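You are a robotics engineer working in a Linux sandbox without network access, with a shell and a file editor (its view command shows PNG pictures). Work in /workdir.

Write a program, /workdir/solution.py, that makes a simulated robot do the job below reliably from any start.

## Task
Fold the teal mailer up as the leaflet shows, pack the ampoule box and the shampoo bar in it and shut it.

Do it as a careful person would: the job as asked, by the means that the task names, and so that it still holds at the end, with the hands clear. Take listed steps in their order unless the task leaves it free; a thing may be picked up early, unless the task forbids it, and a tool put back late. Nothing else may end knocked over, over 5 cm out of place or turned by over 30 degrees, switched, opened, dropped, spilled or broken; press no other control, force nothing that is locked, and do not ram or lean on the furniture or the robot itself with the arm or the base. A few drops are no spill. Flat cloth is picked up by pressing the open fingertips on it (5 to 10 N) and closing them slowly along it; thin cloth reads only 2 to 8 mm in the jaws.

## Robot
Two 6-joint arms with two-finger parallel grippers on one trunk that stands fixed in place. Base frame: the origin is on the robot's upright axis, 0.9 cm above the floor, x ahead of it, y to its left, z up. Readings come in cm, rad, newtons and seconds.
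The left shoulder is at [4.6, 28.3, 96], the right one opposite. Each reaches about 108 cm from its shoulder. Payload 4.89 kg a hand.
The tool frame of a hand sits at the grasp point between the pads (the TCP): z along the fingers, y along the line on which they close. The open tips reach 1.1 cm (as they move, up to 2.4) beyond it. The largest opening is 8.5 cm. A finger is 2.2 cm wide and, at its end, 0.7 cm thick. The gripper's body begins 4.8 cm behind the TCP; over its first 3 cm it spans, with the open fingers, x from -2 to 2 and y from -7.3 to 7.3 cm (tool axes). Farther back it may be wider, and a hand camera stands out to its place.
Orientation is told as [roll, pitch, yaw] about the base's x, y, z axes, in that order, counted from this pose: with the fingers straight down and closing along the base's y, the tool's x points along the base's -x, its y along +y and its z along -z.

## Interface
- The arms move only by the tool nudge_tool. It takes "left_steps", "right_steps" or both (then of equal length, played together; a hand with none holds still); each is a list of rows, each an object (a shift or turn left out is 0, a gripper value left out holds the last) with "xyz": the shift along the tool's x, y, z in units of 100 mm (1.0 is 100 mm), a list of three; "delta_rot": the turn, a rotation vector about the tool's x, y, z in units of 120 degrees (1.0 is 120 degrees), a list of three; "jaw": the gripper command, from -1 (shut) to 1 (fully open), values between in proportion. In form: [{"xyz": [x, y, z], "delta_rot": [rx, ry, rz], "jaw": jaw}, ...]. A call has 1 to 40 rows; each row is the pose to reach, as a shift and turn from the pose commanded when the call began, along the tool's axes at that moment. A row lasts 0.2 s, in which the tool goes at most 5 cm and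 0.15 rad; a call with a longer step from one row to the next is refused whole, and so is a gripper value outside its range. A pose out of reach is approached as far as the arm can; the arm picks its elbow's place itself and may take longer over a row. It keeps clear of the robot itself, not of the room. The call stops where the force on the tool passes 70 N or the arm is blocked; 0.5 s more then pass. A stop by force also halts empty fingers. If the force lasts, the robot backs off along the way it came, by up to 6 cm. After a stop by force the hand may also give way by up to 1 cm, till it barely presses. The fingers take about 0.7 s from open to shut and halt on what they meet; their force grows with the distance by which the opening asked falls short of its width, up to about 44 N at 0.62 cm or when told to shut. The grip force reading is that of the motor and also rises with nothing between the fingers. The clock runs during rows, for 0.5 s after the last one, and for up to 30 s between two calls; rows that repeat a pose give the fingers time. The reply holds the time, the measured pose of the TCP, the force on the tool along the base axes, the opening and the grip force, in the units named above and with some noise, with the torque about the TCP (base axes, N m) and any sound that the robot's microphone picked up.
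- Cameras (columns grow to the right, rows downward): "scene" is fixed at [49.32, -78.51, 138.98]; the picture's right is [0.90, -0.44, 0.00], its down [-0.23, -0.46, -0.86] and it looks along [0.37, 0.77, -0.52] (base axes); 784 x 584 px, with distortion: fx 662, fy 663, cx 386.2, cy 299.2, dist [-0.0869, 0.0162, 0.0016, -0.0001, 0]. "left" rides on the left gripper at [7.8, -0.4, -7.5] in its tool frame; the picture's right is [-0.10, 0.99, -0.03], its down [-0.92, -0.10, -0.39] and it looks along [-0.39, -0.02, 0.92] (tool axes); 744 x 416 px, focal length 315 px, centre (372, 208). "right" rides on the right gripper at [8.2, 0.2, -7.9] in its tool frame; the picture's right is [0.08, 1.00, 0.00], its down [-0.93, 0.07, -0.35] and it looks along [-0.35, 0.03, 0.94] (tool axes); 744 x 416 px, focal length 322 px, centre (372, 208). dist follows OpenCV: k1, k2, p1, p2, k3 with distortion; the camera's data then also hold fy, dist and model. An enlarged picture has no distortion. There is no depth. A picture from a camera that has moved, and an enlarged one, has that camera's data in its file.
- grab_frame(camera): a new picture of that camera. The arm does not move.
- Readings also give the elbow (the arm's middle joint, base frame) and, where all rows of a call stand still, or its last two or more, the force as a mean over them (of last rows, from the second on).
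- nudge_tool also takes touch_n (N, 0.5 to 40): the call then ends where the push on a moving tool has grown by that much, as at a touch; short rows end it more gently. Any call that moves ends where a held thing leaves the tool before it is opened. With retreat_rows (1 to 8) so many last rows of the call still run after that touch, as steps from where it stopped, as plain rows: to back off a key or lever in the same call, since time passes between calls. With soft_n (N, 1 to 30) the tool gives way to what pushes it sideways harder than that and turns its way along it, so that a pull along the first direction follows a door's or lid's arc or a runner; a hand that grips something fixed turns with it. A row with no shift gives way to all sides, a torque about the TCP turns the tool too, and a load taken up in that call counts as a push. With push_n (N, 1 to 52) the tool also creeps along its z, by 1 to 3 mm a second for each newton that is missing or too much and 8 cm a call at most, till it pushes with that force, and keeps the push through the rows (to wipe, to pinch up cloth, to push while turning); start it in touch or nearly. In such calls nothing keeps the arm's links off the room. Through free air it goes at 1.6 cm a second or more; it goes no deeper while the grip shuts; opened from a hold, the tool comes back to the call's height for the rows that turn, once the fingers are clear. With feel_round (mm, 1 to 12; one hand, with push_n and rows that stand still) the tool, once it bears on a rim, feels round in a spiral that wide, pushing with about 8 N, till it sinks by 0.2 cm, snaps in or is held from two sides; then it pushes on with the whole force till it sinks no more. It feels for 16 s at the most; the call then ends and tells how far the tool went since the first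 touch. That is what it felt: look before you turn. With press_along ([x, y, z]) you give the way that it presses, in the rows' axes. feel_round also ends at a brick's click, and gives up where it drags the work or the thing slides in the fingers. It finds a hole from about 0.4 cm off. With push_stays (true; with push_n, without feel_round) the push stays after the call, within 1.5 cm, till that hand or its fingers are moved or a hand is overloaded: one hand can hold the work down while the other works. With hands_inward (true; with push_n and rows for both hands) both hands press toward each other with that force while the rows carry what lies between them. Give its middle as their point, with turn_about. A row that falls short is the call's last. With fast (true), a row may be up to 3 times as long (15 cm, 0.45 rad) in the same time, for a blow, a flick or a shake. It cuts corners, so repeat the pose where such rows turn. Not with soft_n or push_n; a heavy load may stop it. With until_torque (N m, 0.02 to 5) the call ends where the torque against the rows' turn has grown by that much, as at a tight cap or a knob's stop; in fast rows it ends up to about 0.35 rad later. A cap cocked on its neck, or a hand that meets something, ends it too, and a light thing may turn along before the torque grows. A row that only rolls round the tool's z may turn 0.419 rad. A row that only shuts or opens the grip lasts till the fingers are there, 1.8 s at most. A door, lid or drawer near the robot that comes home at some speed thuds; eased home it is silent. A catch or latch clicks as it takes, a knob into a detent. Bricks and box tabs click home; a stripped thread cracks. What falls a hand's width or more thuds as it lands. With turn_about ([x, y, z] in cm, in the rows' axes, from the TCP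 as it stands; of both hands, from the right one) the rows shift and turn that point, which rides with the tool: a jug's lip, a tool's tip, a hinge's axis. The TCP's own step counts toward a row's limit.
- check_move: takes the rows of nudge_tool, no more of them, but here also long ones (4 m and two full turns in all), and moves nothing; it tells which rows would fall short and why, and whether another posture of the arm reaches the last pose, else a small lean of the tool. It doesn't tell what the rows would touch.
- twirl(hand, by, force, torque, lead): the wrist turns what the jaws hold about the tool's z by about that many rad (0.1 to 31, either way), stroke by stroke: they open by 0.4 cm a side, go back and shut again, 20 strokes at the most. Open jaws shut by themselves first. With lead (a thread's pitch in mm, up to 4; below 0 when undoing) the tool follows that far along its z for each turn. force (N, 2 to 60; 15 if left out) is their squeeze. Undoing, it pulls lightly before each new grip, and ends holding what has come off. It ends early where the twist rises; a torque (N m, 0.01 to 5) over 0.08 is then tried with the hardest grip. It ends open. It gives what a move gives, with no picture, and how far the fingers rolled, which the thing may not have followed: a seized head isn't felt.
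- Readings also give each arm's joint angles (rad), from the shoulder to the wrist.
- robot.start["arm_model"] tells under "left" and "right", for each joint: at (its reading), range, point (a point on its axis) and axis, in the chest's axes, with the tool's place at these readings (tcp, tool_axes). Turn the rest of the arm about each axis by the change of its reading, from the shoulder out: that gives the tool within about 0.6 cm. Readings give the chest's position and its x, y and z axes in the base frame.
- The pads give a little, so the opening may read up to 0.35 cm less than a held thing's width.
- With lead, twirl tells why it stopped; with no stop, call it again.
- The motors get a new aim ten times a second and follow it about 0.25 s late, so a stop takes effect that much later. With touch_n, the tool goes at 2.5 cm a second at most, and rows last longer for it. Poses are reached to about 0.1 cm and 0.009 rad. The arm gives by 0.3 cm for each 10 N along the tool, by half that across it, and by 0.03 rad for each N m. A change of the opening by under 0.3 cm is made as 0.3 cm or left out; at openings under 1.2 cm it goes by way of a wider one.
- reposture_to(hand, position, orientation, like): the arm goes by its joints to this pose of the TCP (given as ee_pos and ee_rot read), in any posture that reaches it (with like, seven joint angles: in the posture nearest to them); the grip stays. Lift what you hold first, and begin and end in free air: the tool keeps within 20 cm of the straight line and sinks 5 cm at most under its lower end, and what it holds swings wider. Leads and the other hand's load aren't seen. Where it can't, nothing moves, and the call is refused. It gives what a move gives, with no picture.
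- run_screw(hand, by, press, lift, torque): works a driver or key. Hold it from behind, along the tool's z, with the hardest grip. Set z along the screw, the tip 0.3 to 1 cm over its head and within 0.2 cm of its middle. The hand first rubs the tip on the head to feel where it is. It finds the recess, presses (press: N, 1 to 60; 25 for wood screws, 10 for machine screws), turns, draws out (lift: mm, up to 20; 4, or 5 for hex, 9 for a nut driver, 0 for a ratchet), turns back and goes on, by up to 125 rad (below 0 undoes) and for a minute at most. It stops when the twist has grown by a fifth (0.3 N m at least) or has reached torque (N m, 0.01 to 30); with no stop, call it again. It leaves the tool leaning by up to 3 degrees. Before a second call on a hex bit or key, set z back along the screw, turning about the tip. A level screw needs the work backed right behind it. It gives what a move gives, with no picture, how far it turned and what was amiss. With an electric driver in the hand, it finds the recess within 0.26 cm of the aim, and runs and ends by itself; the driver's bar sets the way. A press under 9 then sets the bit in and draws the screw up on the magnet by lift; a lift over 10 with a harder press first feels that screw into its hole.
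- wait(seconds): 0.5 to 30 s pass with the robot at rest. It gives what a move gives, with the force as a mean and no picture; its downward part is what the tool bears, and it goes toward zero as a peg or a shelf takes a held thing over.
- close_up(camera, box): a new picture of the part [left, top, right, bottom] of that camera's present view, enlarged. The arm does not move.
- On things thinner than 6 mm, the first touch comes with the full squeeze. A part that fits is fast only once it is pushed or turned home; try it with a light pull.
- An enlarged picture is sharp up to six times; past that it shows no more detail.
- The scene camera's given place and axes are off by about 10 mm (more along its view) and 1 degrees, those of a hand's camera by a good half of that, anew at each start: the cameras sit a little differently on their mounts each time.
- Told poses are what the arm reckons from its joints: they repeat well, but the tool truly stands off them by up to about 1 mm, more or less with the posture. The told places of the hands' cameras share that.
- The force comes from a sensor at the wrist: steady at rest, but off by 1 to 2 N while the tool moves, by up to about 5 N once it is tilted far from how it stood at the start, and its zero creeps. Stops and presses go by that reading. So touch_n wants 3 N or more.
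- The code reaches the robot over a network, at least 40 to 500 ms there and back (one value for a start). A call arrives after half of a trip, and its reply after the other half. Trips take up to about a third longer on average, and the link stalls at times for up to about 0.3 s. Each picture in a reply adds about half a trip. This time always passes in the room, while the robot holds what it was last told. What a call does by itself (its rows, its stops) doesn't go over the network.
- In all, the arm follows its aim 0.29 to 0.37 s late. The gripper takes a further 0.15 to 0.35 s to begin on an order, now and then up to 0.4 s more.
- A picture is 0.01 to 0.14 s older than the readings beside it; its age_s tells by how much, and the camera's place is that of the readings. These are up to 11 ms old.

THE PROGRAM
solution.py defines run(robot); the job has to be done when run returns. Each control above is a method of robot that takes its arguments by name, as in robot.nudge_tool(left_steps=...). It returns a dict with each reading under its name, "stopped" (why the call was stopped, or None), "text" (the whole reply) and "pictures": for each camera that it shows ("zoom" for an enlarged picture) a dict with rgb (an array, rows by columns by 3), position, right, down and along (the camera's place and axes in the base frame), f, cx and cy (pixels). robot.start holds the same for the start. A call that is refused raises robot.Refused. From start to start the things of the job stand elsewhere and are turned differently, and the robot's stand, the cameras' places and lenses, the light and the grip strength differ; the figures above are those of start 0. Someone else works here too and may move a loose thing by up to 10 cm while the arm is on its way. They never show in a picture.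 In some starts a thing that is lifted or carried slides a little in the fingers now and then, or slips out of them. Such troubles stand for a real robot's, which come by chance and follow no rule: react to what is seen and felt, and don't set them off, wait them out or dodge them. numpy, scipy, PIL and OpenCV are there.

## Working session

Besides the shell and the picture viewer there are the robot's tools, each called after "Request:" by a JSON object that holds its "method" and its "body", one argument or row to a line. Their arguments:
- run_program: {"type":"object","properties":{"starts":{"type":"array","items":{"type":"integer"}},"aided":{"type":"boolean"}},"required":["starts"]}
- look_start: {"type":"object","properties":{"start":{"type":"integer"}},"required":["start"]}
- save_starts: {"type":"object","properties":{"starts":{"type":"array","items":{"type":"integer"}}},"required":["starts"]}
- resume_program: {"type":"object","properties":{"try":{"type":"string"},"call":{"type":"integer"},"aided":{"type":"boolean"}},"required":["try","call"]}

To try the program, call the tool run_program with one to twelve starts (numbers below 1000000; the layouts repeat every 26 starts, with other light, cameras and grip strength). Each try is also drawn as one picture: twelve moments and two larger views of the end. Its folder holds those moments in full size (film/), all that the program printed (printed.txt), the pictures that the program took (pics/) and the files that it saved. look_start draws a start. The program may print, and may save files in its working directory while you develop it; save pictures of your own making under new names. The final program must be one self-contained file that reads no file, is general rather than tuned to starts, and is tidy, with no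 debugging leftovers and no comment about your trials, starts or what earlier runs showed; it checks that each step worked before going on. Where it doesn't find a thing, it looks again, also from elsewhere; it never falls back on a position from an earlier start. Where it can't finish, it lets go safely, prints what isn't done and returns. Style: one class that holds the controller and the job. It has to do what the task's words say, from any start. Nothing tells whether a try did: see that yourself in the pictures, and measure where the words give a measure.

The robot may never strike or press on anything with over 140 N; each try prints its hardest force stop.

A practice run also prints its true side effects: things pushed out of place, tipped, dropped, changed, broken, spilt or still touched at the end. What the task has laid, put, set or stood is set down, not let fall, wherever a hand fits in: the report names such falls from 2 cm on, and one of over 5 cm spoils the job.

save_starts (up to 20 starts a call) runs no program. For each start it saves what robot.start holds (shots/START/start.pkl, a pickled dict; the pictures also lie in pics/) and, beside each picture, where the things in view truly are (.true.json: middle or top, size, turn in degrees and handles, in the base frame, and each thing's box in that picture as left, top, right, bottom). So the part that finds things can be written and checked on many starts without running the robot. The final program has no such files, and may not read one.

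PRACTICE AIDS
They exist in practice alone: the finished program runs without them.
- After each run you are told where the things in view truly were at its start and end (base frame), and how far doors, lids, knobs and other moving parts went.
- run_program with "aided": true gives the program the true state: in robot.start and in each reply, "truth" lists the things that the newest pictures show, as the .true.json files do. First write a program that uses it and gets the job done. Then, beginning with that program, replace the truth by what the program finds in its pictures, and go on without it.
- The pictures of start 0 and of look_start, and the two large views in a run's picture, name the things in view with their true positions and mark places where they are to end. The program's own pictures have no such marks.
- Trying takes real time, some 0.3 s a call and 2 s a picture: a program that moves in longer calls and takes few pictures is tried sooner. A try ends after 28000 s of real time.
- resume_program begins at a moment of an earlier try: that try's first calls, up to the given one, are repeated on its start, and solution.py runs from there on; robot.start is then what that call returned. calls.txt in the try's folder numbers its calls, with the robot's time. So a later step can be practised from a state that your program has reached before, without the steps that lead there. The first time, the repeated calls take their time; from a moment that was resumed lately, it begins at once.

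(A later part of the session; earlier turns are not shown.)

```bash
cd /workdir && cut -c1-200 runs/061_start37/log.txt | grep -v "wedge" | head -c 3500; cat src/d_sight.py | head -c 22000
```

```text
968 #2 sight scene [ 61. -33.  80.] 1.00  | e(-0.08,0.02,0.04,-0.3) front=90(88) back=90(88) lid=-31(-28) flap=72(57) Lo=90(90) Lt=93(90) Li=86(90) Lw=93(93) Rfe=90(90) Ro=90(90) Rt=94(90)
978 #6 measured sh1.00 [7.97 4.31 2.19] true[8.0, 4.3, 2.3] off[-0.1   0.    0.02] yaw-0.2 tilt0(1) inbox[ -8.6 -38.1   1. ]  | e(-0.08,0.02,0.04,-0.3) Lbe=90(90)
978 #6 grip -48 [-1, 1, 0, 0]  | e(-0.08,0.02,0.04,-0.3)
978 #6 grip -27 [1, 1, 0, 5]  | e(-0.08,0.02,0.04,-0.3)
986 #7 before sh1.00 [7.97 4.31 2.19] true[8.0, 4.3, 2.3] off[-0.01 -0.05  0.02] yaw0.0 tilt0(1) inbox[ -8.6 -38.1   1. ]  | e(-0.08,0.02,0.04,-0.3)
995 #7 gripped 4.28 14  | e(-0.08,0.02,0.04,-0.3)
1005 #10 look 0.75 0.45 0.00  | e(0.02,0.08,0.04,0.1) Ri=86(90) Rw=91(91)
1005 #10 look 0.76 0.50 0.00  | e(0.02,0.08,0.04,0.1)
1014 #10 down sh0.00 [7.97 4.31 2.19] true[8.0, 4.3, 2.3] off[ 0.08  0.06 -0.01] yaw-0.7 tilt0(0) inbox[-0.  -0.1  3.2]  | e(0.02,0.08,0.04,0.1)
1019 #13 look 0.87 0.61 0.00  | e(0.03,0.05,0.04,-0.2) flap=68
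1027 #17 measured sh1.00 [7.93 4.24 2.2 ] true[8.0, 4.3, 2.3] off[ 0.04  0.04 -0.18] yaw-0.6 tilt0(1) inbox[-0.  -0.1  3.2]  | e(0.03,0.05,0.04,-0.2) Lfe=90(90)
1027 #17 == shampoo  | e(0.03,0.05,0.04,-0.2)
MARK shampoo 1028.4
1033 #20 look 0.73 0.40 0.00  | e(-0.08,0.02,0.04,-0.2)
1033 #20 look 0.72 0.40 0.00  | e(-0.08,0.03,0.04,-0.2) Lw=93(90)
1039 #23 look 0.83 0.37 0.00 R[-8,-1,34]o4.2 | e(-0.06,0.04,0.04,-0.3) Lw=93(94)
1039 #23 look 0.83 0.44 0.00 R[-8,-1,34]o4.2 | e(-0.05,0.05,0.04,-0.2) flap=68(52) Lw=93(96)
1087 #23 pressed L[5,0,14]o6.7 R[-5,-1,34]o4.1 | e(-0.06,0.04,0.04,-0.3) lid=92 flap=88
1106 #26 look 0.80 0.54 0.00  | e(0.02,0.07,0.04,-0.1) lid=91(90)
1106 #26 look 0.79 0.54 0.00  | e(0.02,0.07,0.04,-0.0)
1106 #26 == shut  | e(0.02,0.07,0.04,-0.1)
MARK shut 1109.1

    # ------------------------------------------------------------ looking

    def view(self, camera, picture=None):
        """A camera's picture with its corrected place and with what the arms hide in it."""
        picture = picture or self.robot.grab_frame(camera=camera)["pictures"][camera]
        told = told_frame(picture)
        view = SimpleNamespace(camera=camera, told=told, frame=told @ self.mount[camera], lens=picture.get("dist"),
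                               focal=np.array([picture["f"], picture.get("fy", picture["f"])]),
                               centre=np.array([picture["cx"], picture["cy"]]) - 0.5, wood=self.wood[camera],
                               rgb=cv2.GaussianBlur(np.float32(picture["rgb"]), (3, 3), 0.6))
        view.hidden = np.zeros(view.rgb.shape[:2], np.float32)
        for side in HAND:
            self.hide_arm(view, side)
        view.tint = tint_of(cv2.blur(view.rgb, (3, 3))) - view.wood
        view.votes = np.float32(np.clip(10 * teal(view.tint), -1, 1) * (1 - view.hidden))[::2, ::2].copy()
        return view

    def hide_arm(self, view, side):
        eye, along, tool = view.frame[:3, 3], view.frame[:3, 2], self.tool(side)
        own = view.camera == HAND[side]
        for part in hand_parts(self.opening(side))[:14 if own else None]:
            points = apply(tool, part)
            points = points[(points - eye) @ along > 1]
            if len(points):
                paint(view.hidden, project(view, points), 8 if own else 4)
        for point in [] if own else arm_spine(self.chain[side], self.joints(side)):
            depth = (point - eye) @ along
            if depth > 8:
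                rim = point + 7 * np.c_[cosd(np.arange(0, 360, 30)), sind(np.arange(0, 360, 30))] @ tool_axes(point - eye, X).T[:2]
                paint(view.hidden, project(view, rim))

    def outlines(self, base, folds=None):
        poses = panel_poses(self.panels, base, {**self.folds, **(folds or {})})
        return [apply(poses[name], outline) for name, (*_, outline) in self.panels.items()]

    def cover(self, views, base, folds=None):
        return overlap(views, self.outlines(base, folds))

    def refine(self, views, folds=None, level=0.001, size=None, cameras=(), reaches=(2, 1.2, 0.6, 0.3, 0.3)):
        """Fit the mailer to the edges in the views, and tell what share of its edges is where it should be:
        of all of them, and of those of the panel that fits worst.

        Its place is always fitted; `folds`, `level` and `size` tell how far those may be off, and
        the mounts of the `cameras` are corrected along with it.
        """
        folds = folds or {}
        base, lengths, angles, mount = self.base, self.size, dict(self.folds), dict(self.mount)
        spread = np.r_[3, 3, level, 15, list(folds.values()), [size] * 3 * bool(size), [0.7] * 6 * len(cameras)]
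        counts, values, matches = rim_counts(self.panels), 0 * spread, []
        rims = functools.lru_cache(lambda lengths: rim_samples(blank_panels(*lengths), counts))

        def adopt(values):
            place, bends, growth, mounts = np.split(values, np.cumsum([4, len(folds), 3 * bool(size)]))
            self.base = base @ level_pose(*place)
            self.folds.update({name: angles.get(name, 0) + bend for name, bend in zip(folds, bends)})
            if size:
                self.size = lengths + growth
                self.panels = blank_panels(*self.size)
            self.mount.update({name: mount[name] @ small_pose(row) for name, row in zip(cameras, mounts.reshape(-1, 6))})
            for view in views:
                view.frame = view.told @ self.mount[view.camera]
            return panel_poses(self.panels, self.base, self.folds)

        def misses(values):
            poses = adopt(values)
            numbers, flat = rims(tuple(self.size))[:2]
            return np.concatenate([edge_misses(m, placed(poses, numbers[m.index], flat[m.index] + m.faces)) for m in matches])

        for reach in reaches:
            poses = adopt(values)
            matches = [m for view in views if (m := match_card(view, self.panels, poses, rims(tuple(self.size)), reach))]
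            if not matches:
                return 0.0, 0.0
            values, doubt = settle(misses, values, spread, reach / 2.5)
        self.doubt = dict(zip(["x", "y", "z", "heading", *folds], doubt))
        self.matches = matches
        numbers = np.concatenate([rims(tuple(self.size))[0][m.index] for m in matches])
        met = np.bincount(numbers, np.abs(misses(values)) < 0.18, len(self.panels))
        expected = sum(np.bincount(m.expected, minlength=len(self.panels)) for m in matches)
        return met.sum() / max(expected.sum(), 80), ((met + 8) / (expected + 8)).min()

    def search(self, views, bent):
        """Match the mailer's outline with the teal in the views, by its place and its folds, the `bent` ones above all."""
        def state(values):
            folds = dict(zip(self.folds, values[3:] + list(self.folds.values())))
            return self.base @ level_pose(*values[:2], 0, values[2]), {**folds, **self.locked}

        def score(values):
            return self.cover(views, *state(values)) - abs(values[2]) - 0.15 * np.abs(values[3:]).sum()

        unbent = np.zeros(len(self.folds))
        places = [climb(lambda place: score(np.r_[place, unbent]), (x, y, 0), (3, 3, 12))
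                  for x, y in ((0, 0), (7, 0), (-7, 0), (0, 7), (0, -7))]
        place, _ = max(places, key=lambda pair: pair[1])
        undone = np.array([-bent.get(name, 0.0) for name in self.folds])
        start = max((np.r_[shift, share * undone] for shift in (0 * place, place) for share in (0, -0.5, 0.5, 1)), key=score)
        self.base, self.folds = state(climb(score, start, np.r_[1, 1, 4, unbent + 40], 4)[0])

    def look(self, side, bent=None):
        """Measure the mailer's place and folds; `bent` holds a guess for each crease that was just worked.

        If the cameras can't make it out, this hand looks from elsewhere.
        """
        bent = bent or {}
        base, folds = self.base, {**self.folds, **bent}
        for around in (None, 0, 60 * side):
            if around is not None:
                self.overlook(side, around)
            views, fits = [self.view(camera) for camera in CAMERAS], []
            for doubt in (3, 10):
                self.base, self.folds = base, dict(folds)
                if fits:
                    self.search(views, bent)
                share, worst = self.refine(views, {name: 25 if name in bent else doubt for name in folds if name not in self.locked})
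                left_over = max(stray(view, self.outlines(self.base)) for view in views)
                self.note("look %.2f %.2f %.2f" % (share - left_over, worst, left_over))
                if share > 0.7 and worst > 0.45 and left_over < 0.04 and not bent:
                    return views
                fits.append((share - left_over - 0.03 * len(fits), self.base, self.folds))
            share, self.base, self.folds = max(fits, key=lambda fit: fit[0])
            if share > 0.5:
                return views
            self.base, self.folds = base, dict(folds)
        raise RuntimeError("the mailer can't be made out")

    def find_blank(self, views):
        """Search the views for the flat blank, knowing nothing of its place."""
        def cover(place):
            return self.cover(views, level_pose(*place))

        spots = [on_level(view, 2 * pixel, level) for view in views for pixel in blobs(view.votes > 0, 2)
                 for level in range(55, 96, 8)]
        found = [climb(cover, max((np.r_[spot - 6 * turn(Z, heading) @ X, heading] for spot in spots), key=cover), (4, 4, 2, 10), 4)
                 for heading in range(0, 360, 20) if spots]
        size, mount = self.size, self.mount
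        for place, _ in sorted(found, key=lambda pair: -pair[1])[:4]:
            self.base, self.mount = level_pose(*place), dict(mount)
            if self.refine(views, level=3, size=1, cameras=CAMERAS, reaches=(3, 2, 1.2, 0.6, 0.3))[0] > 0.65:
                return True
            self.base, self.size, self.panels, self.mount = None, size, blank_panels(*size), mount
        return False

    def under_blank(self, points):
        return first_face(self.panels, panel_poses(self.panels, self.base, {}), apply(self.base, 900 * Z), points) >= 0

    def learn_wood(self, views):
        """Take each camera's colour cast from the bench around the flat blank."""
        _, flat, _, outward = rim_samples(self.panels, rim_counts(self.panels))
        around = apply(self.base, (flat + 1.5 * outward)[flat[:, 0] > 0])
        around = around[~self.under_blank(around)]
        for camera in CAMERAS:
            tints = [sample(view.tint, pixels)[sample(view.votes, pixels / 2) == -1] + view.wood
                     for view in views if view.camera == camera for pixels in [project(view, around)]]
            if sum(map(len, tints)) > 40:
                self.wood[camera] = np.median(np.vstack(tints), axis=0)
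        for view in views:
            view.tint, view.wood = view.tint + view.wood - self.wood[view.camera], self.wood[view.camera]

    def map_bench(self, views):
        """Find the bench's front edge, and how high things may stand wherever no view shows bare wood."""
        grid = np.mgrid[-40:45, -75:50]
        cells = np.c_[grid.reshape(2, -1).T, np.zeros(grid[0].size)] + apply(self.base, -CARD / 2 * Z)
        beside = ~self.under_blank(cells)
        woods = [bare_wood(view) for view in views]

        def count(images, points):
            return sum(sample(image, project(view, points)) for view, image in zip(views, images))

        seen = count([1 - view.hidden for view in views], cells)
        self.bench = dividing_line(cells[beside], ((count(woods, cells) - 0.6 * seen) / np.maximum(seen, 2))[beside])
        for (view, wood), (*_, outline) in itertools.product(zip(views, woods), self.panels.values()):
            corners = ahead_of(view, apply(self.base, outline))
            if len(corners):
                paint(wood, project(view, corners), 5)
        taken = beside & (self.depth(cells) > 2) & (seen > 0.5) & (count(woods, cells) < 0.51 * seen)
        solid = np.cumprod([taken] + [count(woods, cells + height * Z) < 0.5 for height in range(1, 25)], axis=0)
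        self.clutter = hull_points(np.uint8(solid.sum(axis=0)).reshape(grid.shape[1:])) + cells[0]

    def aim_camera(self, side, target, range_, around=0):
        """Aim a hand's camera at a point, from the arm's side turned by `around`."""
        homeward = self.homeward(side, target)
        for lean in range(0, 60, 10):
            axes = tool_axes(-cosd(lean) * Z - sind(lean) * homeward, turn(Z, around) @ homeward)
            goal = pose(target - axes @ apply(self.rig[side], (0, -0.15 * range_, range_)), axes)
            if self.reaches(side, [goal], 2) and self.clearance(goal, FULL_OPENING, self.obstacles(side)) > ROOM:
                return self.travel(side, goal, opening=FULL_OPENING)

    def overlook(self, side, around=0):
        """Aim a hand's camera at the whole mailer from above."""
        card = self.card_points()
        self.aim_camera(side, apply(self.base, (card.min(axis=0) + card.max(axis=0)) / 2), 36, around)

    def view_from(self, side, target, range_, around=0):
        self.aim_camera(side, target, range_, around)
        return self.view(HAND[side])

    def park(self, side):
        """Take a hand well to its own side of the mailer."""
        goal = pose((50, side * max(side * self.base[1, 3] + 40, 25), self.base[2, 3] + 24), FINGERS_DOWN)
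        if distance(self.aim[side], goal) > 3:
            self.travel(side, goal)

    def assume_level(self):
        """Until the bench is mapped, take it to reach everywhere at the blank's height."""
        self.bench = pose((self.base[2, 3] - CARD / 2) * Z)

    def feel_level(self):
        """Touch the flat blank to learn the height of the bench."""
        above = tip_pose(apply(self.base, (0, 3, 1.2)), FINGERS_DOWN)
        self.travel(LEFT, pose(3 * Z) @ above, opening=0.0)
        self.move(LEFT, above, step=1.0)
        if not self.touch(LEFT, -3 * Z):
            raise RuntimeError("the blank wasn't felt where it was seen")
        self.base[2, 3] = self.aim[LEFT][2, 3] - TIP + TOUCH_OVERRUN - CARD / 2
        self.move(LEFT, self.shifted(LEFT, 8 * Z))

    def survey(self, attempt):
        """Find and measure the blank, calibrate the cameras on it and map the bench."""
        self.mount = {camera: np.eye(4) for camera in CAMERAS}
        for side in (RIGHT, LEFT) if attempt else ():
            self.move(side, pose((60, side * (20 + 12 * attempt), 115), leaning(-X, 5 * attempt)), opening=FULL_OPENING)
        if not self.find_blank([self.view(camera) for camera in CAMERAS]):
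            return False
        self.assume_level()
        middle = apply(self.base, 4 * X)
        self.park(RIGHT)
        views = [self.view_from(LEFT, middle, *place) for place in ((36, -75), (42, 0), (28, 75))]
        if self.refine(views, level=2, size=0.5, cameras=["left"])[0] < 0.65:
            return False
        self.assume_level()
        self.feel_level()
        views.append(self.view("left"))
        self.park(LEFT)
        views.append(self.view("scene"))
        views += [self.view_from(RIGHT, middle, *place) for place in ((36, 75), (42, 0), (28, -75))]
        share, _ = self.refine(views, size=0.5, cameras=CAMERAS, reaches=(3, 2, 1.2, 0.6, 0.3, 0.2))
        self.note("calibrated %.2f" % share)
        views += [self.view_from(RIGHT, middle - 36 * Y, 36, 0), self.view("scene")]
        self.learn_wood(views)
        self.map_bench(views)
        return share > 0.65
```

```bash
cd /workdir && cat src/e_walls.py | head -c 29000
```

```text
    # ------------------------------------------------------------ holding and moving the mailer

    def bears(self, side):
        return self.pressing == side and self.read(side, "force")[2] > 15

    def bear_on(self, side, goal, opening):
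        """Press a hand's finger tips down on the mailer and leave them there."""
        if self.bears(side) and distance(self.tool(side), self.base @ goal) < 1.5:
            return
        self.step_back(-side)
        self.approach(side, pose(2 * Z) @ goal, opening)
        self.work(side, pose(0.3 * Z) @ goal, step=0.6)
        self.press(side, 35, 2, push_stays=True)
        self.pressing = side
        self.look(-side)
        if not self.bears(side) or distance(self.tool(side), self.base @ goal) > 1.5:
            raise RuntimeError(f"the {HAND[side]} hand doesn't hold the mailer down")

    def pinch(self, side, before, hold, opening):
        """Take a panel between the fingers."""
        self.approach(side, before, opening)
        self.work(side, before, hold, step=1.5)
        if not 0.1 < self.grip(side, 0.0) < 0.7:
            raise RuntimeError("the card isn't between the fingers")

    def lies_flat(self):
        return max(self.folds.get(HANDLE, 0), self.folds.get("front", 0)) < 40

    def handles(self):
        """The grips from above by which the mailer can be slid; a flat blank can only be pressed on."""
        length, width, height = self.size
        if self.lies_flat():
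            return [(side, holding_pose(width / 2 - 2, 0, self.homeward(side, self.base[:3, 3]) @ self.base[:3, :3], 20, 7.0))
                    for side in HAND]
        if self.folds.get("front", 0) > 60:
            return [(side, self.panel("front") @ tip_pose(np.array([3.4 - width / 2 - height, 3.0 * side, 0]), tool_axes(X, side * Y)))
                    for side in HAND]
        tip = np.array([width / 2 + 3.0, length / 2 + 1.6, 0])
        return [(LEFT, self.panel(HANDLE) @ tip_pose(tip, tool_axes(0.35 * X - Y, -X)))]

    def arrange(self, needs, inside=(), outside=(), margin=lambda card: np.inf):
        """Slide the mailer, if need be, to the nearest free place that suits the next step; False if there is none.

        There each hand reaches the poses that it `needs`; the points `inside` lie on the bench
        and those `outside` beyond its edge, and the card's points leave some `margin`.
        """
        card, clutter = self.card_points()[::2], cKDTree(self.clutter)
        inside, outside = np.vstack([(-4, 0, 0), (0, 5, 0), (0, -5, 0), *inside]), np.reshape(outside, (-1, 3))
        hands = np.vstack([hand_points(t, 4.0)[::5] for poses in needs.values() for t in poses])

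        def free(base, points, room):
            return np.isinf(clutter.query(apply(base, points), distance_upper_bound=room)[0]).all()

        def suits(base, spare):
            return ((self.depth(apply(base, inside)) > spare / 2).all() and (self.depth(apply(base, outside)) < -spare / 2).all()
                    and all(self.reaches(side, base @ np.array(poses), 1 + spare) for side, poses in needs.items())
                    and free(base, card, 1 + spare) and free(base, hands, 1 + spare)
                    and margin(apply(base, card)) > spare)

        if suits(self.base, 0.0):
            return True
        room = min(1.5, clutter.query(apply(self.base, card))[0].min() - 0.3)
        shifts = np.mgrid[-22:16, -40:40:2, -70:71:5].reshape(3, -1).T
        shifts = shifts[shifts[:, 2] == 0] if self.lies_flat() else shifts
        effort = np.linalg.norm(shifts * (1, 1, 0.3), axis=1)
        for number in np.argsort(np.r_[effort, effort + 8]):
            (x, y, angle), spare = shifts[number % len(shifts)], 4.0 if number < len(shifts) else 1.5
            goal = pose(self.bench[:3, :3] @ (x, y, 0)) @ self.base @ level_pose(0, 0, 0, angle)
            if suits(goal, spare):
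                way = np.array([blend(self.base, goal, share) for share in np.linspace(0, 1, 9)])
                for side, hold in self.handles():
                    if self.reaches(side, [*way @ hold, *way @ backed(hold, 7)]) and all(free(base, card, room) for base in way):
                        self.note("carry %d %d %d" % (x, y, angle))
                        self.step_back(-side)
                        (self.drag if self.lies_flat() else self.carry)(side, hold, goal)
                        self.step_back(side)
                        self.look(side)
                        return True
        return False

    def drag(self, side, hold, goal):
        self.approach(side, pose(2 * Z) @ hold, 7.0)
        self.work(side, pose(0.1 * Z) @ hold, step=0.6)
        self.press(side, 6, 1)
        self.follow(side, [pose((goal - self.base)[:3, 3]) @ self.aim[side]], step=0.8, push_n=6, press_along=(-hold[2, :3]).tolist())
        self.base = goal
        self.work(side, pose(7 * Z) @ hold)

    def carry(self, side, hold, goal):
        self.pinch(side, backed(hold, 7), hold, 3.0)
        start, self.base = self.base, goal
        if side * (goal - start)[1, 3] < 0:
            self.step_back(-side)
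        self.move(side, *[pose(0.1 * Z) @ blend(start, goal, share) @ hold for share in np.linspace(0, 1, 9)], goal @ hold,
                  step=1.5, swing=5)
        self.grip(side, 3.0)
        self.work(side, backed(hold, 7))

    def prepare(self, side, poses, hold, opening, inside=(), outside=()):
        """Put the mailer where this hand can take the poses, and hold it down with the other one."""
        tips = [apply(hold, (0, way * (opening / 2 + 1), TIP)) - 1.5 * side * Y for way in (-1, 1)]
        if not self.arrange({side: poses, -side: [hold, pose(6 * Z) @ hold]}, [*tips, *inside], outside):
            raise RuntimeError(NO_PLACE)
        self.bear_on(-side, hold, opening)

    def strip_hold(self, side):
        """The pose and the opening for holding the mailer by a flat side strip."""
        length, _, height = self.size
        return holding_pose(0, side * (length / 2 + height - 1.2), side * Y, 35, 6.5), 6.5

    def bottom_hold(self, side):
        return holding_pose(-0.4, side * (self.size[0] / 2 - 3.9), side * Y, 8, 0.0), 0.0

    def rim_hold(self, side, overhang=0.3):
        """The pose and the opening for holding the mailer by a side wall's rim, with the tips so far over its inner face."""
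        length, _, height = self.size
        axes = leaning(side * Y, 22)
        return tip_pose((-1.7, side * (length / 2 + 0.1), height + 0.1) + (0.1 - overhang) * axes[:, 0], axes, 4.0), 4.0

    # ------------------------------------------------------------ lifting flat panels

    def edge_pose(self, name, edge):
        """The shut finger tips on the bench, a little outside an edge of the flat card."""
        outward = self.panels[name][2]
        return tip_pose(edge + outward * (PAD_HALF_WIDTH + 0.8) - CARD / 2 * Z, leaning(outward, 0))

    def lift_edge(self, side, name, edge, radius, force, angle):
        """Press the fingers' flank against a flat panel's edge and lift it by friction."""
        outward, beside = self.panels[name][2], self.edge_pose(name, edge)
        self.travel(side, self.base @ pose(2 * Z) @ beside, opening=0.0)
        self.work(side, pose(0.4 * Z) @ beside, step=0.8)
        self.touch(side, -0.7 * Z)
        self.move(side, self.shifted(side, 0.06 * Z))
        if not self.touch(side, -1.8 * outward):
            raise RuntimeError("the card's edge wasn't felt")
        self.note("edge %s" % ((np.linalg.inv(self.base) @ self.aim[side] - beside)[:3, 3] + 0.8 * outward).round(2))
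        self.move(side, self.shifted(side, -outward * force / 40), step=0.3)
        self.follow(side, [], rest=4, push_n=force, press_along=[-1, 0, 0])
        arc = [self.shifted(side, radius * (sind(a) * Z + (cosd(a) - 1) * outward)) for a in sweep(0, angle, 3)]
        self.follow(side, arc, push_n=force, press_along=[-1, 0, 0])
        self.note("lifted")

    def flank_pose(self, name, edge, folds, overlap, lean, floor=0.05):
        """The shut fingers' flank under the edge of a panel that stands at these folds."""
        way, place = self.panels[name][2], self.panel(name, folds)
        rim, normal = apply(place, edge - CARD / 2 * Z), place[:3, 2]
        for lean in sweep(lean, 0, 2):
            axes = leaning(way, lean)
            corner = rim + overlap * (axes[:, 2] if axes[:, 2] @ normal < 0 else -place[:3, :3] @ way)
            if corner[2] - 2 * PAD_HALF_WIDTH * sind(lean) > floor:
                break
        return tip_pose(corner + axes[:, 0] * PAD_HALF_WIDTH, axes)

    def push_through(self, side, entry, path, seconds, back):
        """Push along a path, stay at its end while the crease gives, and return over the last `back` poses."""
        self.travel(side, self.base @ entry[0], opening=0.0)
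        self.work(side, *entry, *path, step=1.5)
        self.wait(seconds)
        self.note("pushed")
        self.work(side, *path[:-back - 1:-1], step=2.5)

    # ------------------------------------------------------------ the front and back walls

    def raise_handle(self, attempt):
        """Bend up the left back ear, as a handle for the flat blank and for the back wall."""
        length, width, _ = self.size
        edge = np.array([width / 2 + 2.4, length / 2 - 0.28 + 0.45 * width, 0])
        homeward = self.homeward(RIGHT, self.base[:3, 3]) @ self.base[:3, :3]
        holds = [holding_pose(x, 3 - length / 2, homeward, lean, 6.0) for x, lean in ((1.5, 25), (0, 35), (-2, 43))]
        needs = {LEFT: [self.edge_pose(HANDLE, edge + 3 * Y)], RIGHT: holds[-1:]}
        if not all(self.reaches(side, self.base @ np.array(poses), 0.5) for side, poses in needs.items()) and not self.arrange(needs):
            raise RuntimeError(NO_PLACE)
        self.bear_on(RIGHT, next((hold for hold in holds if self.reaches(RIGHT, [self.base @ hold], 2)), holds[-1]), 6.0)
        if self.folds.get(HANDLE, 0) < 12:
            self.lift_edge(LEFT, HANDLE, edge, 0.45 * width, 12 + 3 * attempt, 55)
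            self.move(LEFT, self.shifted(LEFT, 3.5 * Y + 2 * Z))
            self.look(LEFT, {HANDLE: 25})
        if self.folds[HANDLE] > 12:
            path = [self.flank_pose(HANDLE, edge, {HANDLE: fold}, np.interp(fold, (12, 40), (0.6, 1.2)), np.interp(fold, (60, 130), (30, 10)))
                    for fold in sweep(self.folds[HANDLE] - 2, 118 + 8 * attempt, 6)]
            if not self.reaches(LEFT, [self.base @ path[0]], 4):
                path = [t @ turn_about(TIP * Z, X, -20) for t in path]
            self.push_through(LEFT, [pose(2 * Y + 3 * Z) @ path[0], pose(1.5 * Y) @ path[0]], path, 1.5, 12)
            self.move(LEFT, self.shifted(LEFT, 3 * Y + 2 * Z))
            self.step_back(LEFT)
            self.look(LEFT, {HANDLE: 62})
        return self.folds[HANDLE] > 45

    def raise_front(self, attempt):
        """Let the front wall overhang the bench, and push it up from below and far over."""
        length, width, height = self.size
        edge, start = np.array([-width / 2 - height, 2.2 - length / 2, 0]), self.folds.get("front", 0)
        path = [self.flank_pose("front", edge, {"front": fold}, 1.2, np.interp(fold, (30, 130), (40, 10)), -np.inf)
                for fold in sweep(start - 3, 149 + 3 * attempt, 6)]
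        self.prepare(LEFT, path[::5], holding_pose(width / 2 - 1.4, 1.6 - length / 2, -Y, 38, 0.0), 0.0,
                     outside=[edge + 1.5 * X + y * Y for y in (-1, 1) if start < 30])
        self.push_through(LEFT, [pose(3 * Z - 3 * X) @ path[0], pose(-2 * X) @ path[0]], path, 8, 13)
        self.step_back(LEFT)
        self.step_back(RIGHT)
        self.look(LEFT, {"front": 86, ("front ear", LEFT): -8, ("front ear", RIGHT): -8})
        return 78 < self.folds["front"] < 100

    def raise_back(self, attempt):
        """Take the handle with a slanting grip that keeps clear of the lid's wing, and turn the back wall far over."""
        length, width, height = self.size
        if self.folds.get("back", 0) < 25 and self.folds[HANDLE] < 40 and not self.raise_handle(attempt):
            return False
        start, ear, end = self.folds.get("back", 0), self.folds[HANDLE], 148 + 3 * attempt
        hold = tip_pose(np.array([width / 2 + 2.3, length / 2 - 0.33 + min(height - 5.1, 0.45 * width - 2.9), 0]), tool_axes(-X - Y, Y - X))

        def steered(*angles):
            return [self.panel(HANDLE, {"back": fold, HANDLE: np.interp(fold, (30, 90, 130, 152), (ear, 0, 0, -21))}) @ hold
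                    for fold in sweep(*angles, 5)]

        before, release = self.panel(HANDLE) @ pose(5.5 * Y) @ hold, backed(steered(87, 87)[0], 8)
        if not self.arrange({LEFT: [before, *steered(start, end)[::3], release]}, inside=[(-width / 2, 3, 0)]):
            raise RuntimeError(NO_PLACE)
        self.step_back(RIGHT)
        self.pinch(LEFT, before, self.panel(HANDLE) @ hold, 2.0)
        self.work(LEFT, *steered(start, end))
        self.wait(8)
        self.note("over")
        self.work(LEFT, *steered(end, 87))
        self.folds.update({"back": 84, HANDLE: 0, ("back ear", RIGHT): 0, "lid": 0, "flap": 0})
        self.grip(LEFT, 4.0)
        self.work(LEFT, release)
        self.step_back(LEFT)
        self.look(LEFT, {"back": 84, HANDLE: 0, ("back ear", RIGHT): 0})
        return 70 < self.folds["back"] < 100

    # ------------------------------------------------------------ the ears

    def ear_push_pose(self, wall, side, fold, gap=0.0):
        length, width, _ = self.size
        end = -1 if wall == "front" else 1
        run, normal = np.array([-end * sind(fold), side * cosd(fold), 0]), np.array([end * cosd(fold), side * sind(fold), 0])
        if wall == "front":
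            lever, axes = 0.45 * width - 1.7, tool_axes(-Z - 0.55 * side * Y - 0.12 * normal, -X)
        else:
            lever, axes = 0.45 * width - 1.2, leaning(normal if fold > 90 else side * Y, np.interp(fold, (90, 155), (40, 20)))
        point = (end * width / 2, side * (length / 2 - 0.33), 1.3) + lever * run
        return pushing_pose(point + normal * (CARD / 2 + gap), normal, axes)

    def turn_ear(self, wall, side, attempt):
        """Push an ear almost flat against its wall, so that it springs back to a right angle."""
        ear = wall + " ear", side
        first = self.ear_push_pose(wall, side, self.folds[ear], 1.2)
        path = [self.ear_push_pose(wall, side, fold) for fold in sweep(self.folds[ear], 162 + 3 * attempt, 8)]
        entry = [pose(8 * Z + 5 * side * Y) @ first, pose(2 * side * Y) @ first, first]
        self.prepare(side, entry + path[::-4], *self.strip_hold(-side))
        self.push_through(side, entry, path, 5, 10)
        self.move(side, self.shifted(side, 4 * side * Y), self.shifted(side, 8 * side * Y + 6 * Z))
        self.look(side, {ear: 90, wall: self.folds[wall]})
        return self.folds[ear] > 78

    def square_wall(self, wall, side, attempt):
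        """Push a wall that leans outward a little past upright."""
        length, width, height = self.size
        if self.folds[wall] > 85:
            return True
        if wall == "front":
            name, spot, axes = wall, (2.2 - width / 2 - height, side * (length / 2 - 1.6)), tool_axes(0.45 * X - 0.84 * side * Y - Z, -X)
        else:
            name, spot, axes = ("wing", side), (1.1 * width + height, side * (length / 2 + height - 3.6)), leaning(side * Y, 55)
        places = [self.panel(name, {wall: fold}) for fold in sweep(self.folds[wall] - 13, 95 + 2 * attempt, 5)]
        path = [pushing_pose(apply(place, (*spot, -CARD / 2)), -place[:3, 2], axes) for place in places]
        beside = pose(6 * side * Y + 2 * Z) @ path[0]
        self.prepare(side, [beside, path[0], path[-1]], *self.strip_hold(-side))
        self.push_through(side, [beside], path, 3, len(path))
        self.work(side, beside)
        self.look(side, {wall: 85})
        return self.folds[wall] > 82 - 2 * attempt
```

```bash
cd /workdir && cat src/f_sides.py src/g_lid.py | head -c 29000
```

```text
    # ------------------------------------------------------------ the side walls

    def strip_edge(self, side):
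        length, _, height = self.size
        return np.array([-0.4, side * (length / 2 + 2 * height + 0.44), 0])

    def roll_pose(self, side, outer, top, inner, inside, outside):
        """The pose and opening that put one finger tip on the inner wall and one on the outer, so far from their rim."""
        length, _, height = self.size
        folds = strip_folds(side, outer, top, inner)
        on_inner = apply(self.panel(("inner", side), folds), (-0.5, side * (length / 2 + height + 0.68 + inside), -CARD / 2))
        on_outer = apply(self.panel(("outer", side), folds), (-0.5, side * (length / 2 + height - outside), -CARD / 2))
        chord = on_outer - on_inner
        opening = np.linalg.norm(chord)
        axes = turn(X, -side * min(50, np.degrees(np.arctan2(-chord[2], side * chord[1])))) @ tool_axes(0.1 * X - Z, -X)
        return tip_pose(on_inner + side * axes[:, 1] * opening / 2, axes, opening), opening

    def seat_pose(self, side, gap, rise=0.0, lean=0.0):
        """The fingers astride the double wall, pitched so that the palm's edge is just over its rim."""
        length, _, height = self.size
        tip = np.array([2.0, side * (length / 2 + CARD / 2 - gap / 2), max(height - 4.6, 2.4) + rise])
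        return tip_pose(tip, turn(X, -side * lean) @ tool_axes(0.53 * X - Z, -X))

    def raise_side(self, side, force):
        """Lift a side strip by its edge and push its outer wall up against the ears."""
        inner, edge = ("inner", side), self.strip_edge(side)
        stages = [(0, 59, 1.2, 5), (1, 54, 2.0, 30), (13, 48, 2.4, 35), (35, 48, 2.4, 30), (60, 47, 2.5, 22), (92, 45, 2.6, 15)]
        path = [self.flank_pose(inner, edge, strip_folds(side, outer, 0.35 * roll, 0.65 * roll), overlap, lean)
                for outer, roll, overlap, lean in between(stages, 3)]
        if apply(self.panel(inner), edge)[2] < 2:
            self.lift_edge(side, inner, edge, self.size[2], force, 58)
        else:
            path[:3] = [self.flank_pose(inner, edge, {}, overlap, 35) for overlap in (1.2, 1.5, 1.8)]
            self.travel(side, self.base @ pose(2 * side * Y) @ path[0], opening=0.0)
        self.work(side, *path, step=1.2, rest=10)
        self.note("raised")
        self.work(side, *path[:8:-1], pose(3 * side * Y + Z) @ path[8])
        self.look(side, strip_folds(side, 48, 15, 10))

    def roll_side(self, side):
        """Roll the inner wall over the ears, between the open finger tips."""
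        stages = [(25, 15, 10, 4.0, 2.0), (50, 30, 20, 3.8, 2.0), (75, 50, 25, 3.6, 2.0), (91, 62, 28, 3.2, 2.2),
                  (91, 80, 40, 3.0, 2.8), (90, 85, 65, 4.6, 4.4)]
        curled = (self.folds["top", side] + self.folds["inner", side]) / 2 - 5
        for number, stage in enumerate(np.maximum(between(stages, 2), (0, curled, curled, 0, 0))):
            goal, opening = self.roll_pose(side, *stage)
            if number == 0:
                self.travel(side, self.base @ goal, opening=opening)
            else:
                self.work(side, goal, opening=opening, step=0.8, rest=1)
        self.note("rolled")

    def seat_side(self, side):
        """Pinch the double wall together and press its rim with the palm; True if the tabs click."""
        self.clicks = 0
        for opening, rise, lean in ((3.2, 0, -2), (2.2, 0, 0), (1.3, 0.1, 5), (0, 0.2, 9), (0, 0.3, 12), (0, 0.2, 5), (0, 0, 0)):
            goal = self.seat_pose(side, max(self.opening(side) - 0.5, opening, 0.95), rise, lean)
            self.work(side, goal, opening=opening, step=0.5, swing=3, rest=4)
        self.note("pinched %.2f" % self.opening(side))
        for opening, force in ((0.0, 48), (1.05, 44), (2.0, 44)) if 0.6 < self.opening(side) < 1.5 else ():
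            self.grip(side, opening)
            self.press(side, 8, 2)
            self.press(side, force, 3)
            self.note("seated %s %s" % (self.clicks, apply(np.linalg.inv(self.base) @ self.tool(side), TIP * Z).round(2)))
        self.move(side, self.shifted(side, 0.8 * Z), step=0.4, opening=3.0 if self.clicks else 6.0, rest=3)
        self.move(side, backed(self.aim[side], 8))
        return self.clicks > 0

    def fold_side(self, side, attempt):
        """Stand a side's outer wall up, roll the inner wall over and lock its tabs in the bottom."""
        outer, seat = ("outer", side), self.seat_pose(side, 1.0)
        poses = [self.edge_pose(outer, self.strip_edge(side)), self.roll_pose(side, 25, 15, 10, 4.0, 2.0)[0],
                 self.roll_pose(side, 90, 85, 65, 4.6, 4.4)[0], seat, backed(seat, 8)]
        self.prepare(side, poses, *self.bottom_hold(-side), inside=[(-3, side * self.size[0] / 2, 0)])
        if self.folds.get(outer, 0) < 30:
            self.raise_side(side, 13 + 2 * attempt)
        if self.folds[outer] < 30:
            return False
        self.roll_side(side)
        folds = strip_folds(side, 90, 90, 90) if self.seat_side(side) else strip_folds(side, 52, 50, 50)
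        self.folds.update(folds)
        self.step_back(side)
        self.look(side, {} if self.clicks else folds)
        if self.folds[outer] > 84 - 6 * bool(self.clicks):
            self.locked.update({(name, side): 90 for name in ("outer", "top", "inner", "front ear", "back ear")}, front=88.5, back=88.5)
            self.folds.update(self.locked)
        return outer in self.locked

    # ------------------------------------------------------------ the lid

    def footprint(self):
        length, width, _ = self.size
        return [(x * (width / 2 + 1.2), y * (length / 2 + 1.2), 0) for x in (-1, 1) for y in (-1, 1)]

    def wing_push_pose(self, side, fold, gap=0.0):
        length, width, height = self.size
        place = self.panel(("wing", side), {("wing", side): fold})
        point = apply(place, (1.07 * width + height, side * (length / 2 + height - 3.4), -CARD / 2 - gap))
        swing = turn(Z, side * np.interp(fold, (0, 60, 165), (-20, 10, 60)))
        return pushing_pose(point, -place[:3, 2], swing @ tool_axes(-Z - side * Y, -X))

    def fold_wing(self, side, attempt):
        """Push a wing almost flat on the lid, so that it springs back to a right angle."""
        wing = "wing", side
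        start = self.folds.get(wing, 0)
        first = self.wing_push_pose(side, start, 1.5)
        path = [self.wing_push_pose(side, fold) for fold in sweep(start, 168 + 4 * attempt, 8)]
        self.prepare(side, [backed(first, 8), first, *path[::-4]], *self.rim_hold(-side), inside=self.footprint())
        self.push_through(side, [backed(first, 4), first], path, 5, 13)
        self.move(side, backed(self.aim[side], 3))
        self.folds[wing] = 90
        self.overlook(side, -30 * side)
        self.look(side, {wing: 90, "lid": self.folds["lid"]})
        return self.folds[wing] > 83 - attempt and self.bears(-side)

    def crease_flap(self, side, attempt):
        """Take the flap from above and bend it forward while the lid leans back, out of the packing's way."""
        _, width, height = self.size
        hold = tip_pose(np.array([1.5 * width + 2 * height - 4.2, side * 1.5, 0]), tool_axes(-X, side * Y))
        stages = [(self.folds["lid"], self.folds["flap"]), (-30, 62), (-60 - 5 * attempt, 125), (-31, 72)]
        path = [self.panel("flap", {"lid": lid, "flap": flap}) @ hold for lid, flap in between(stages, 8)]
        before, release = backed(path[0], 6), backed(path[-1], 6)
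        self.prepare(side, [before, *path[::4], release], *self.rim_hold(-side), inside=self.footprint())
        self.pinch(side, before, path[0], 4.0)
        self.work(side, *path[:17], step=1.5, swing=5)
        self.wait(5)
        self.note("bent")
        self.work(side, *path[17:], step=1.5, swing=5)
        self.folds.update(lid=-31, flap=72)
        self.grip(side, 3.0)
        self.work(side, release)
        self.overlook(side, -60 * side)
        self.look(side, {"lid": -31, "flap": 72})
        return self.folds["flap"] > 55 and self.folds["lid"] < -22

    def flap_edge(self, folds=None):
        _, width, height = self.size
        return apply(self.panel("flap", folds), (1.5 * width + 2 * height - 1.03) * X)

    def open_lid(self, side):
        """Push a lid that hangs half shut back up, by the edge of its flap."""
        path = []
        for lid in sweep(self.folds["lid"] + 10, -60, 7):
            axes = leaning(-X, np.interp(lid, (-60, 40), (5, 55)))
            path.append(tip_pose(self.flap_edge({"lid": lid}) + 3 * side * Y + axes @ (PAD_HALF_WIDTH, 0, 1.6), axes))
        self.prepare(side, [backed(path[0], 5), *path[::3]], *self.rim_hold(-side, -0.1), inside=self.footprint())
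        self.push_through(side, [backed(path[0], 5)], path, 4, 7)
        self.move(side, backed(self.aim[side], 6))
        self.folds["lid"] = 0
        self.overlook(side, -60 * side)
        self.look(side, {"lid": 0, "flap": self.folds["flap"]})

    def wedge_pose(self, side, lid, flap, on_lid, tilt, opening=None):
        """The pose and opening that put one finger tip on the lid and, unless the opening is given, the other on the flap."""
        _, width, height = self.size
        lid, flap = (self.panel(name, {"lid": lid, "flap": flap}) for name in ("lid", "flap"))
        crease = np.array([1.5 * width + height - 0.35, side * 2.5, -CARD / 2])
        back, across = apply(lid, crease - on_lid * X), turn(Y, -tilt) @ -X
        depth = (back - apply(flap, crease)) @ flap[:3, 2]
        opening = opening or depth / max(-across @ flap[:3, 2], depth / FULL_OPENING)
        return tip_pose(back + across * opening / 2, tool_axes(np.cross(across, Y), side * Y), opening), opening

    def closing_path(self, side):
        """Poses and openings that swing the lid down with one finger while the other steers the flap inside the front wall."""
        _, width, height = self.size
        start = min(self.folds["lid"], 25)
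        tucked = np.degrees(np.arccos((height - 2.0) / (width - 0.35))) + 5
        swing = between([(start + 10, 56, 1.2, -8), (44, 45, 1.5, -12)], 3)
        tuck = between([(45, 52, 1.8, -12), (45, 80, 2.8, -5), (46, 105, 3.8, 2), (48, 120, 4.2, 8),
                        (tucked - 7, 116, 4.2, 15), (tucked, 109, 4.2, 15), (tucked + 6, 103, 4.2, 10)], 2)
        press = [(lid, 90, 3.8, tilt, opening) for lid, tilt, opening in
                 ((tucked + 8, 6, 5.3), (tucked + 10, 3, 6.0), (tucked / 2 + 48, 0, 6.5), (87, 0, 6.5))]
        return [self.wedge_pose(side, *stage) for stage in [(start - 9, 60, 0.2, -3), *swing, *tuck, *press]]

    def shut_lid(self, side, attempt):
        """Close the lid with its wings and its flap inside, and press it home."""
        _, width, height = self.size
        if self.folds["lid"] > 15 and (self.flap_edge()[0] < -width / 2 - 0.5 or self.flap_edge()[2] > height):
            self.open_lid(side)
        for wing in HAND:
            if self.folds["lid"] < 15 and self.folds["wing", wing] < 80 + 3 * attempt and not self.fold_wing(wing, attempt):
                return False
        stages = self.closing_path(side)
        before = backed(stages[0][0], 3)
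        self.prepare(side, [before, *(goal for goal, _ in stages[1::3])], *self.rim_hold(-side, -0.1), inside=self.footprint())
        self.travel(side, self.base @ before, opening=stages[0][1])
        for goal, opening in stages:
            self.work(side, goal, opening=opening, step=0.8, swing=4, rest=1)
            self.note("wedge")
            if np.linalg.norm(self.read(side, "force")) > 18:
                self.move(side, backed(self.aim[side], 8), step=0.8, opening=opening + 1)
                raise RuntimeError("the lid is caught on its way down")
        self.press(side, 14 + 3 * attempt, 5)
        self.note("pressed")
        self.move(side, backed(self.aim[side], 5), backed(self.aim[side], 14), step=0.5)
        self.folds.update(lid=90, flap=90)
        self.step_back(side)
        self.step_back(-side)
        self.wait(4)
        views = self.look(side, {"lid": 90})
        self.folds["lid"] = max(range(91, -40, -3), key=lambda lid: self.cover(views, self.base, {"lid": lid}) + 0.3 * lid)
        return self.folds["lid"] > 86
```

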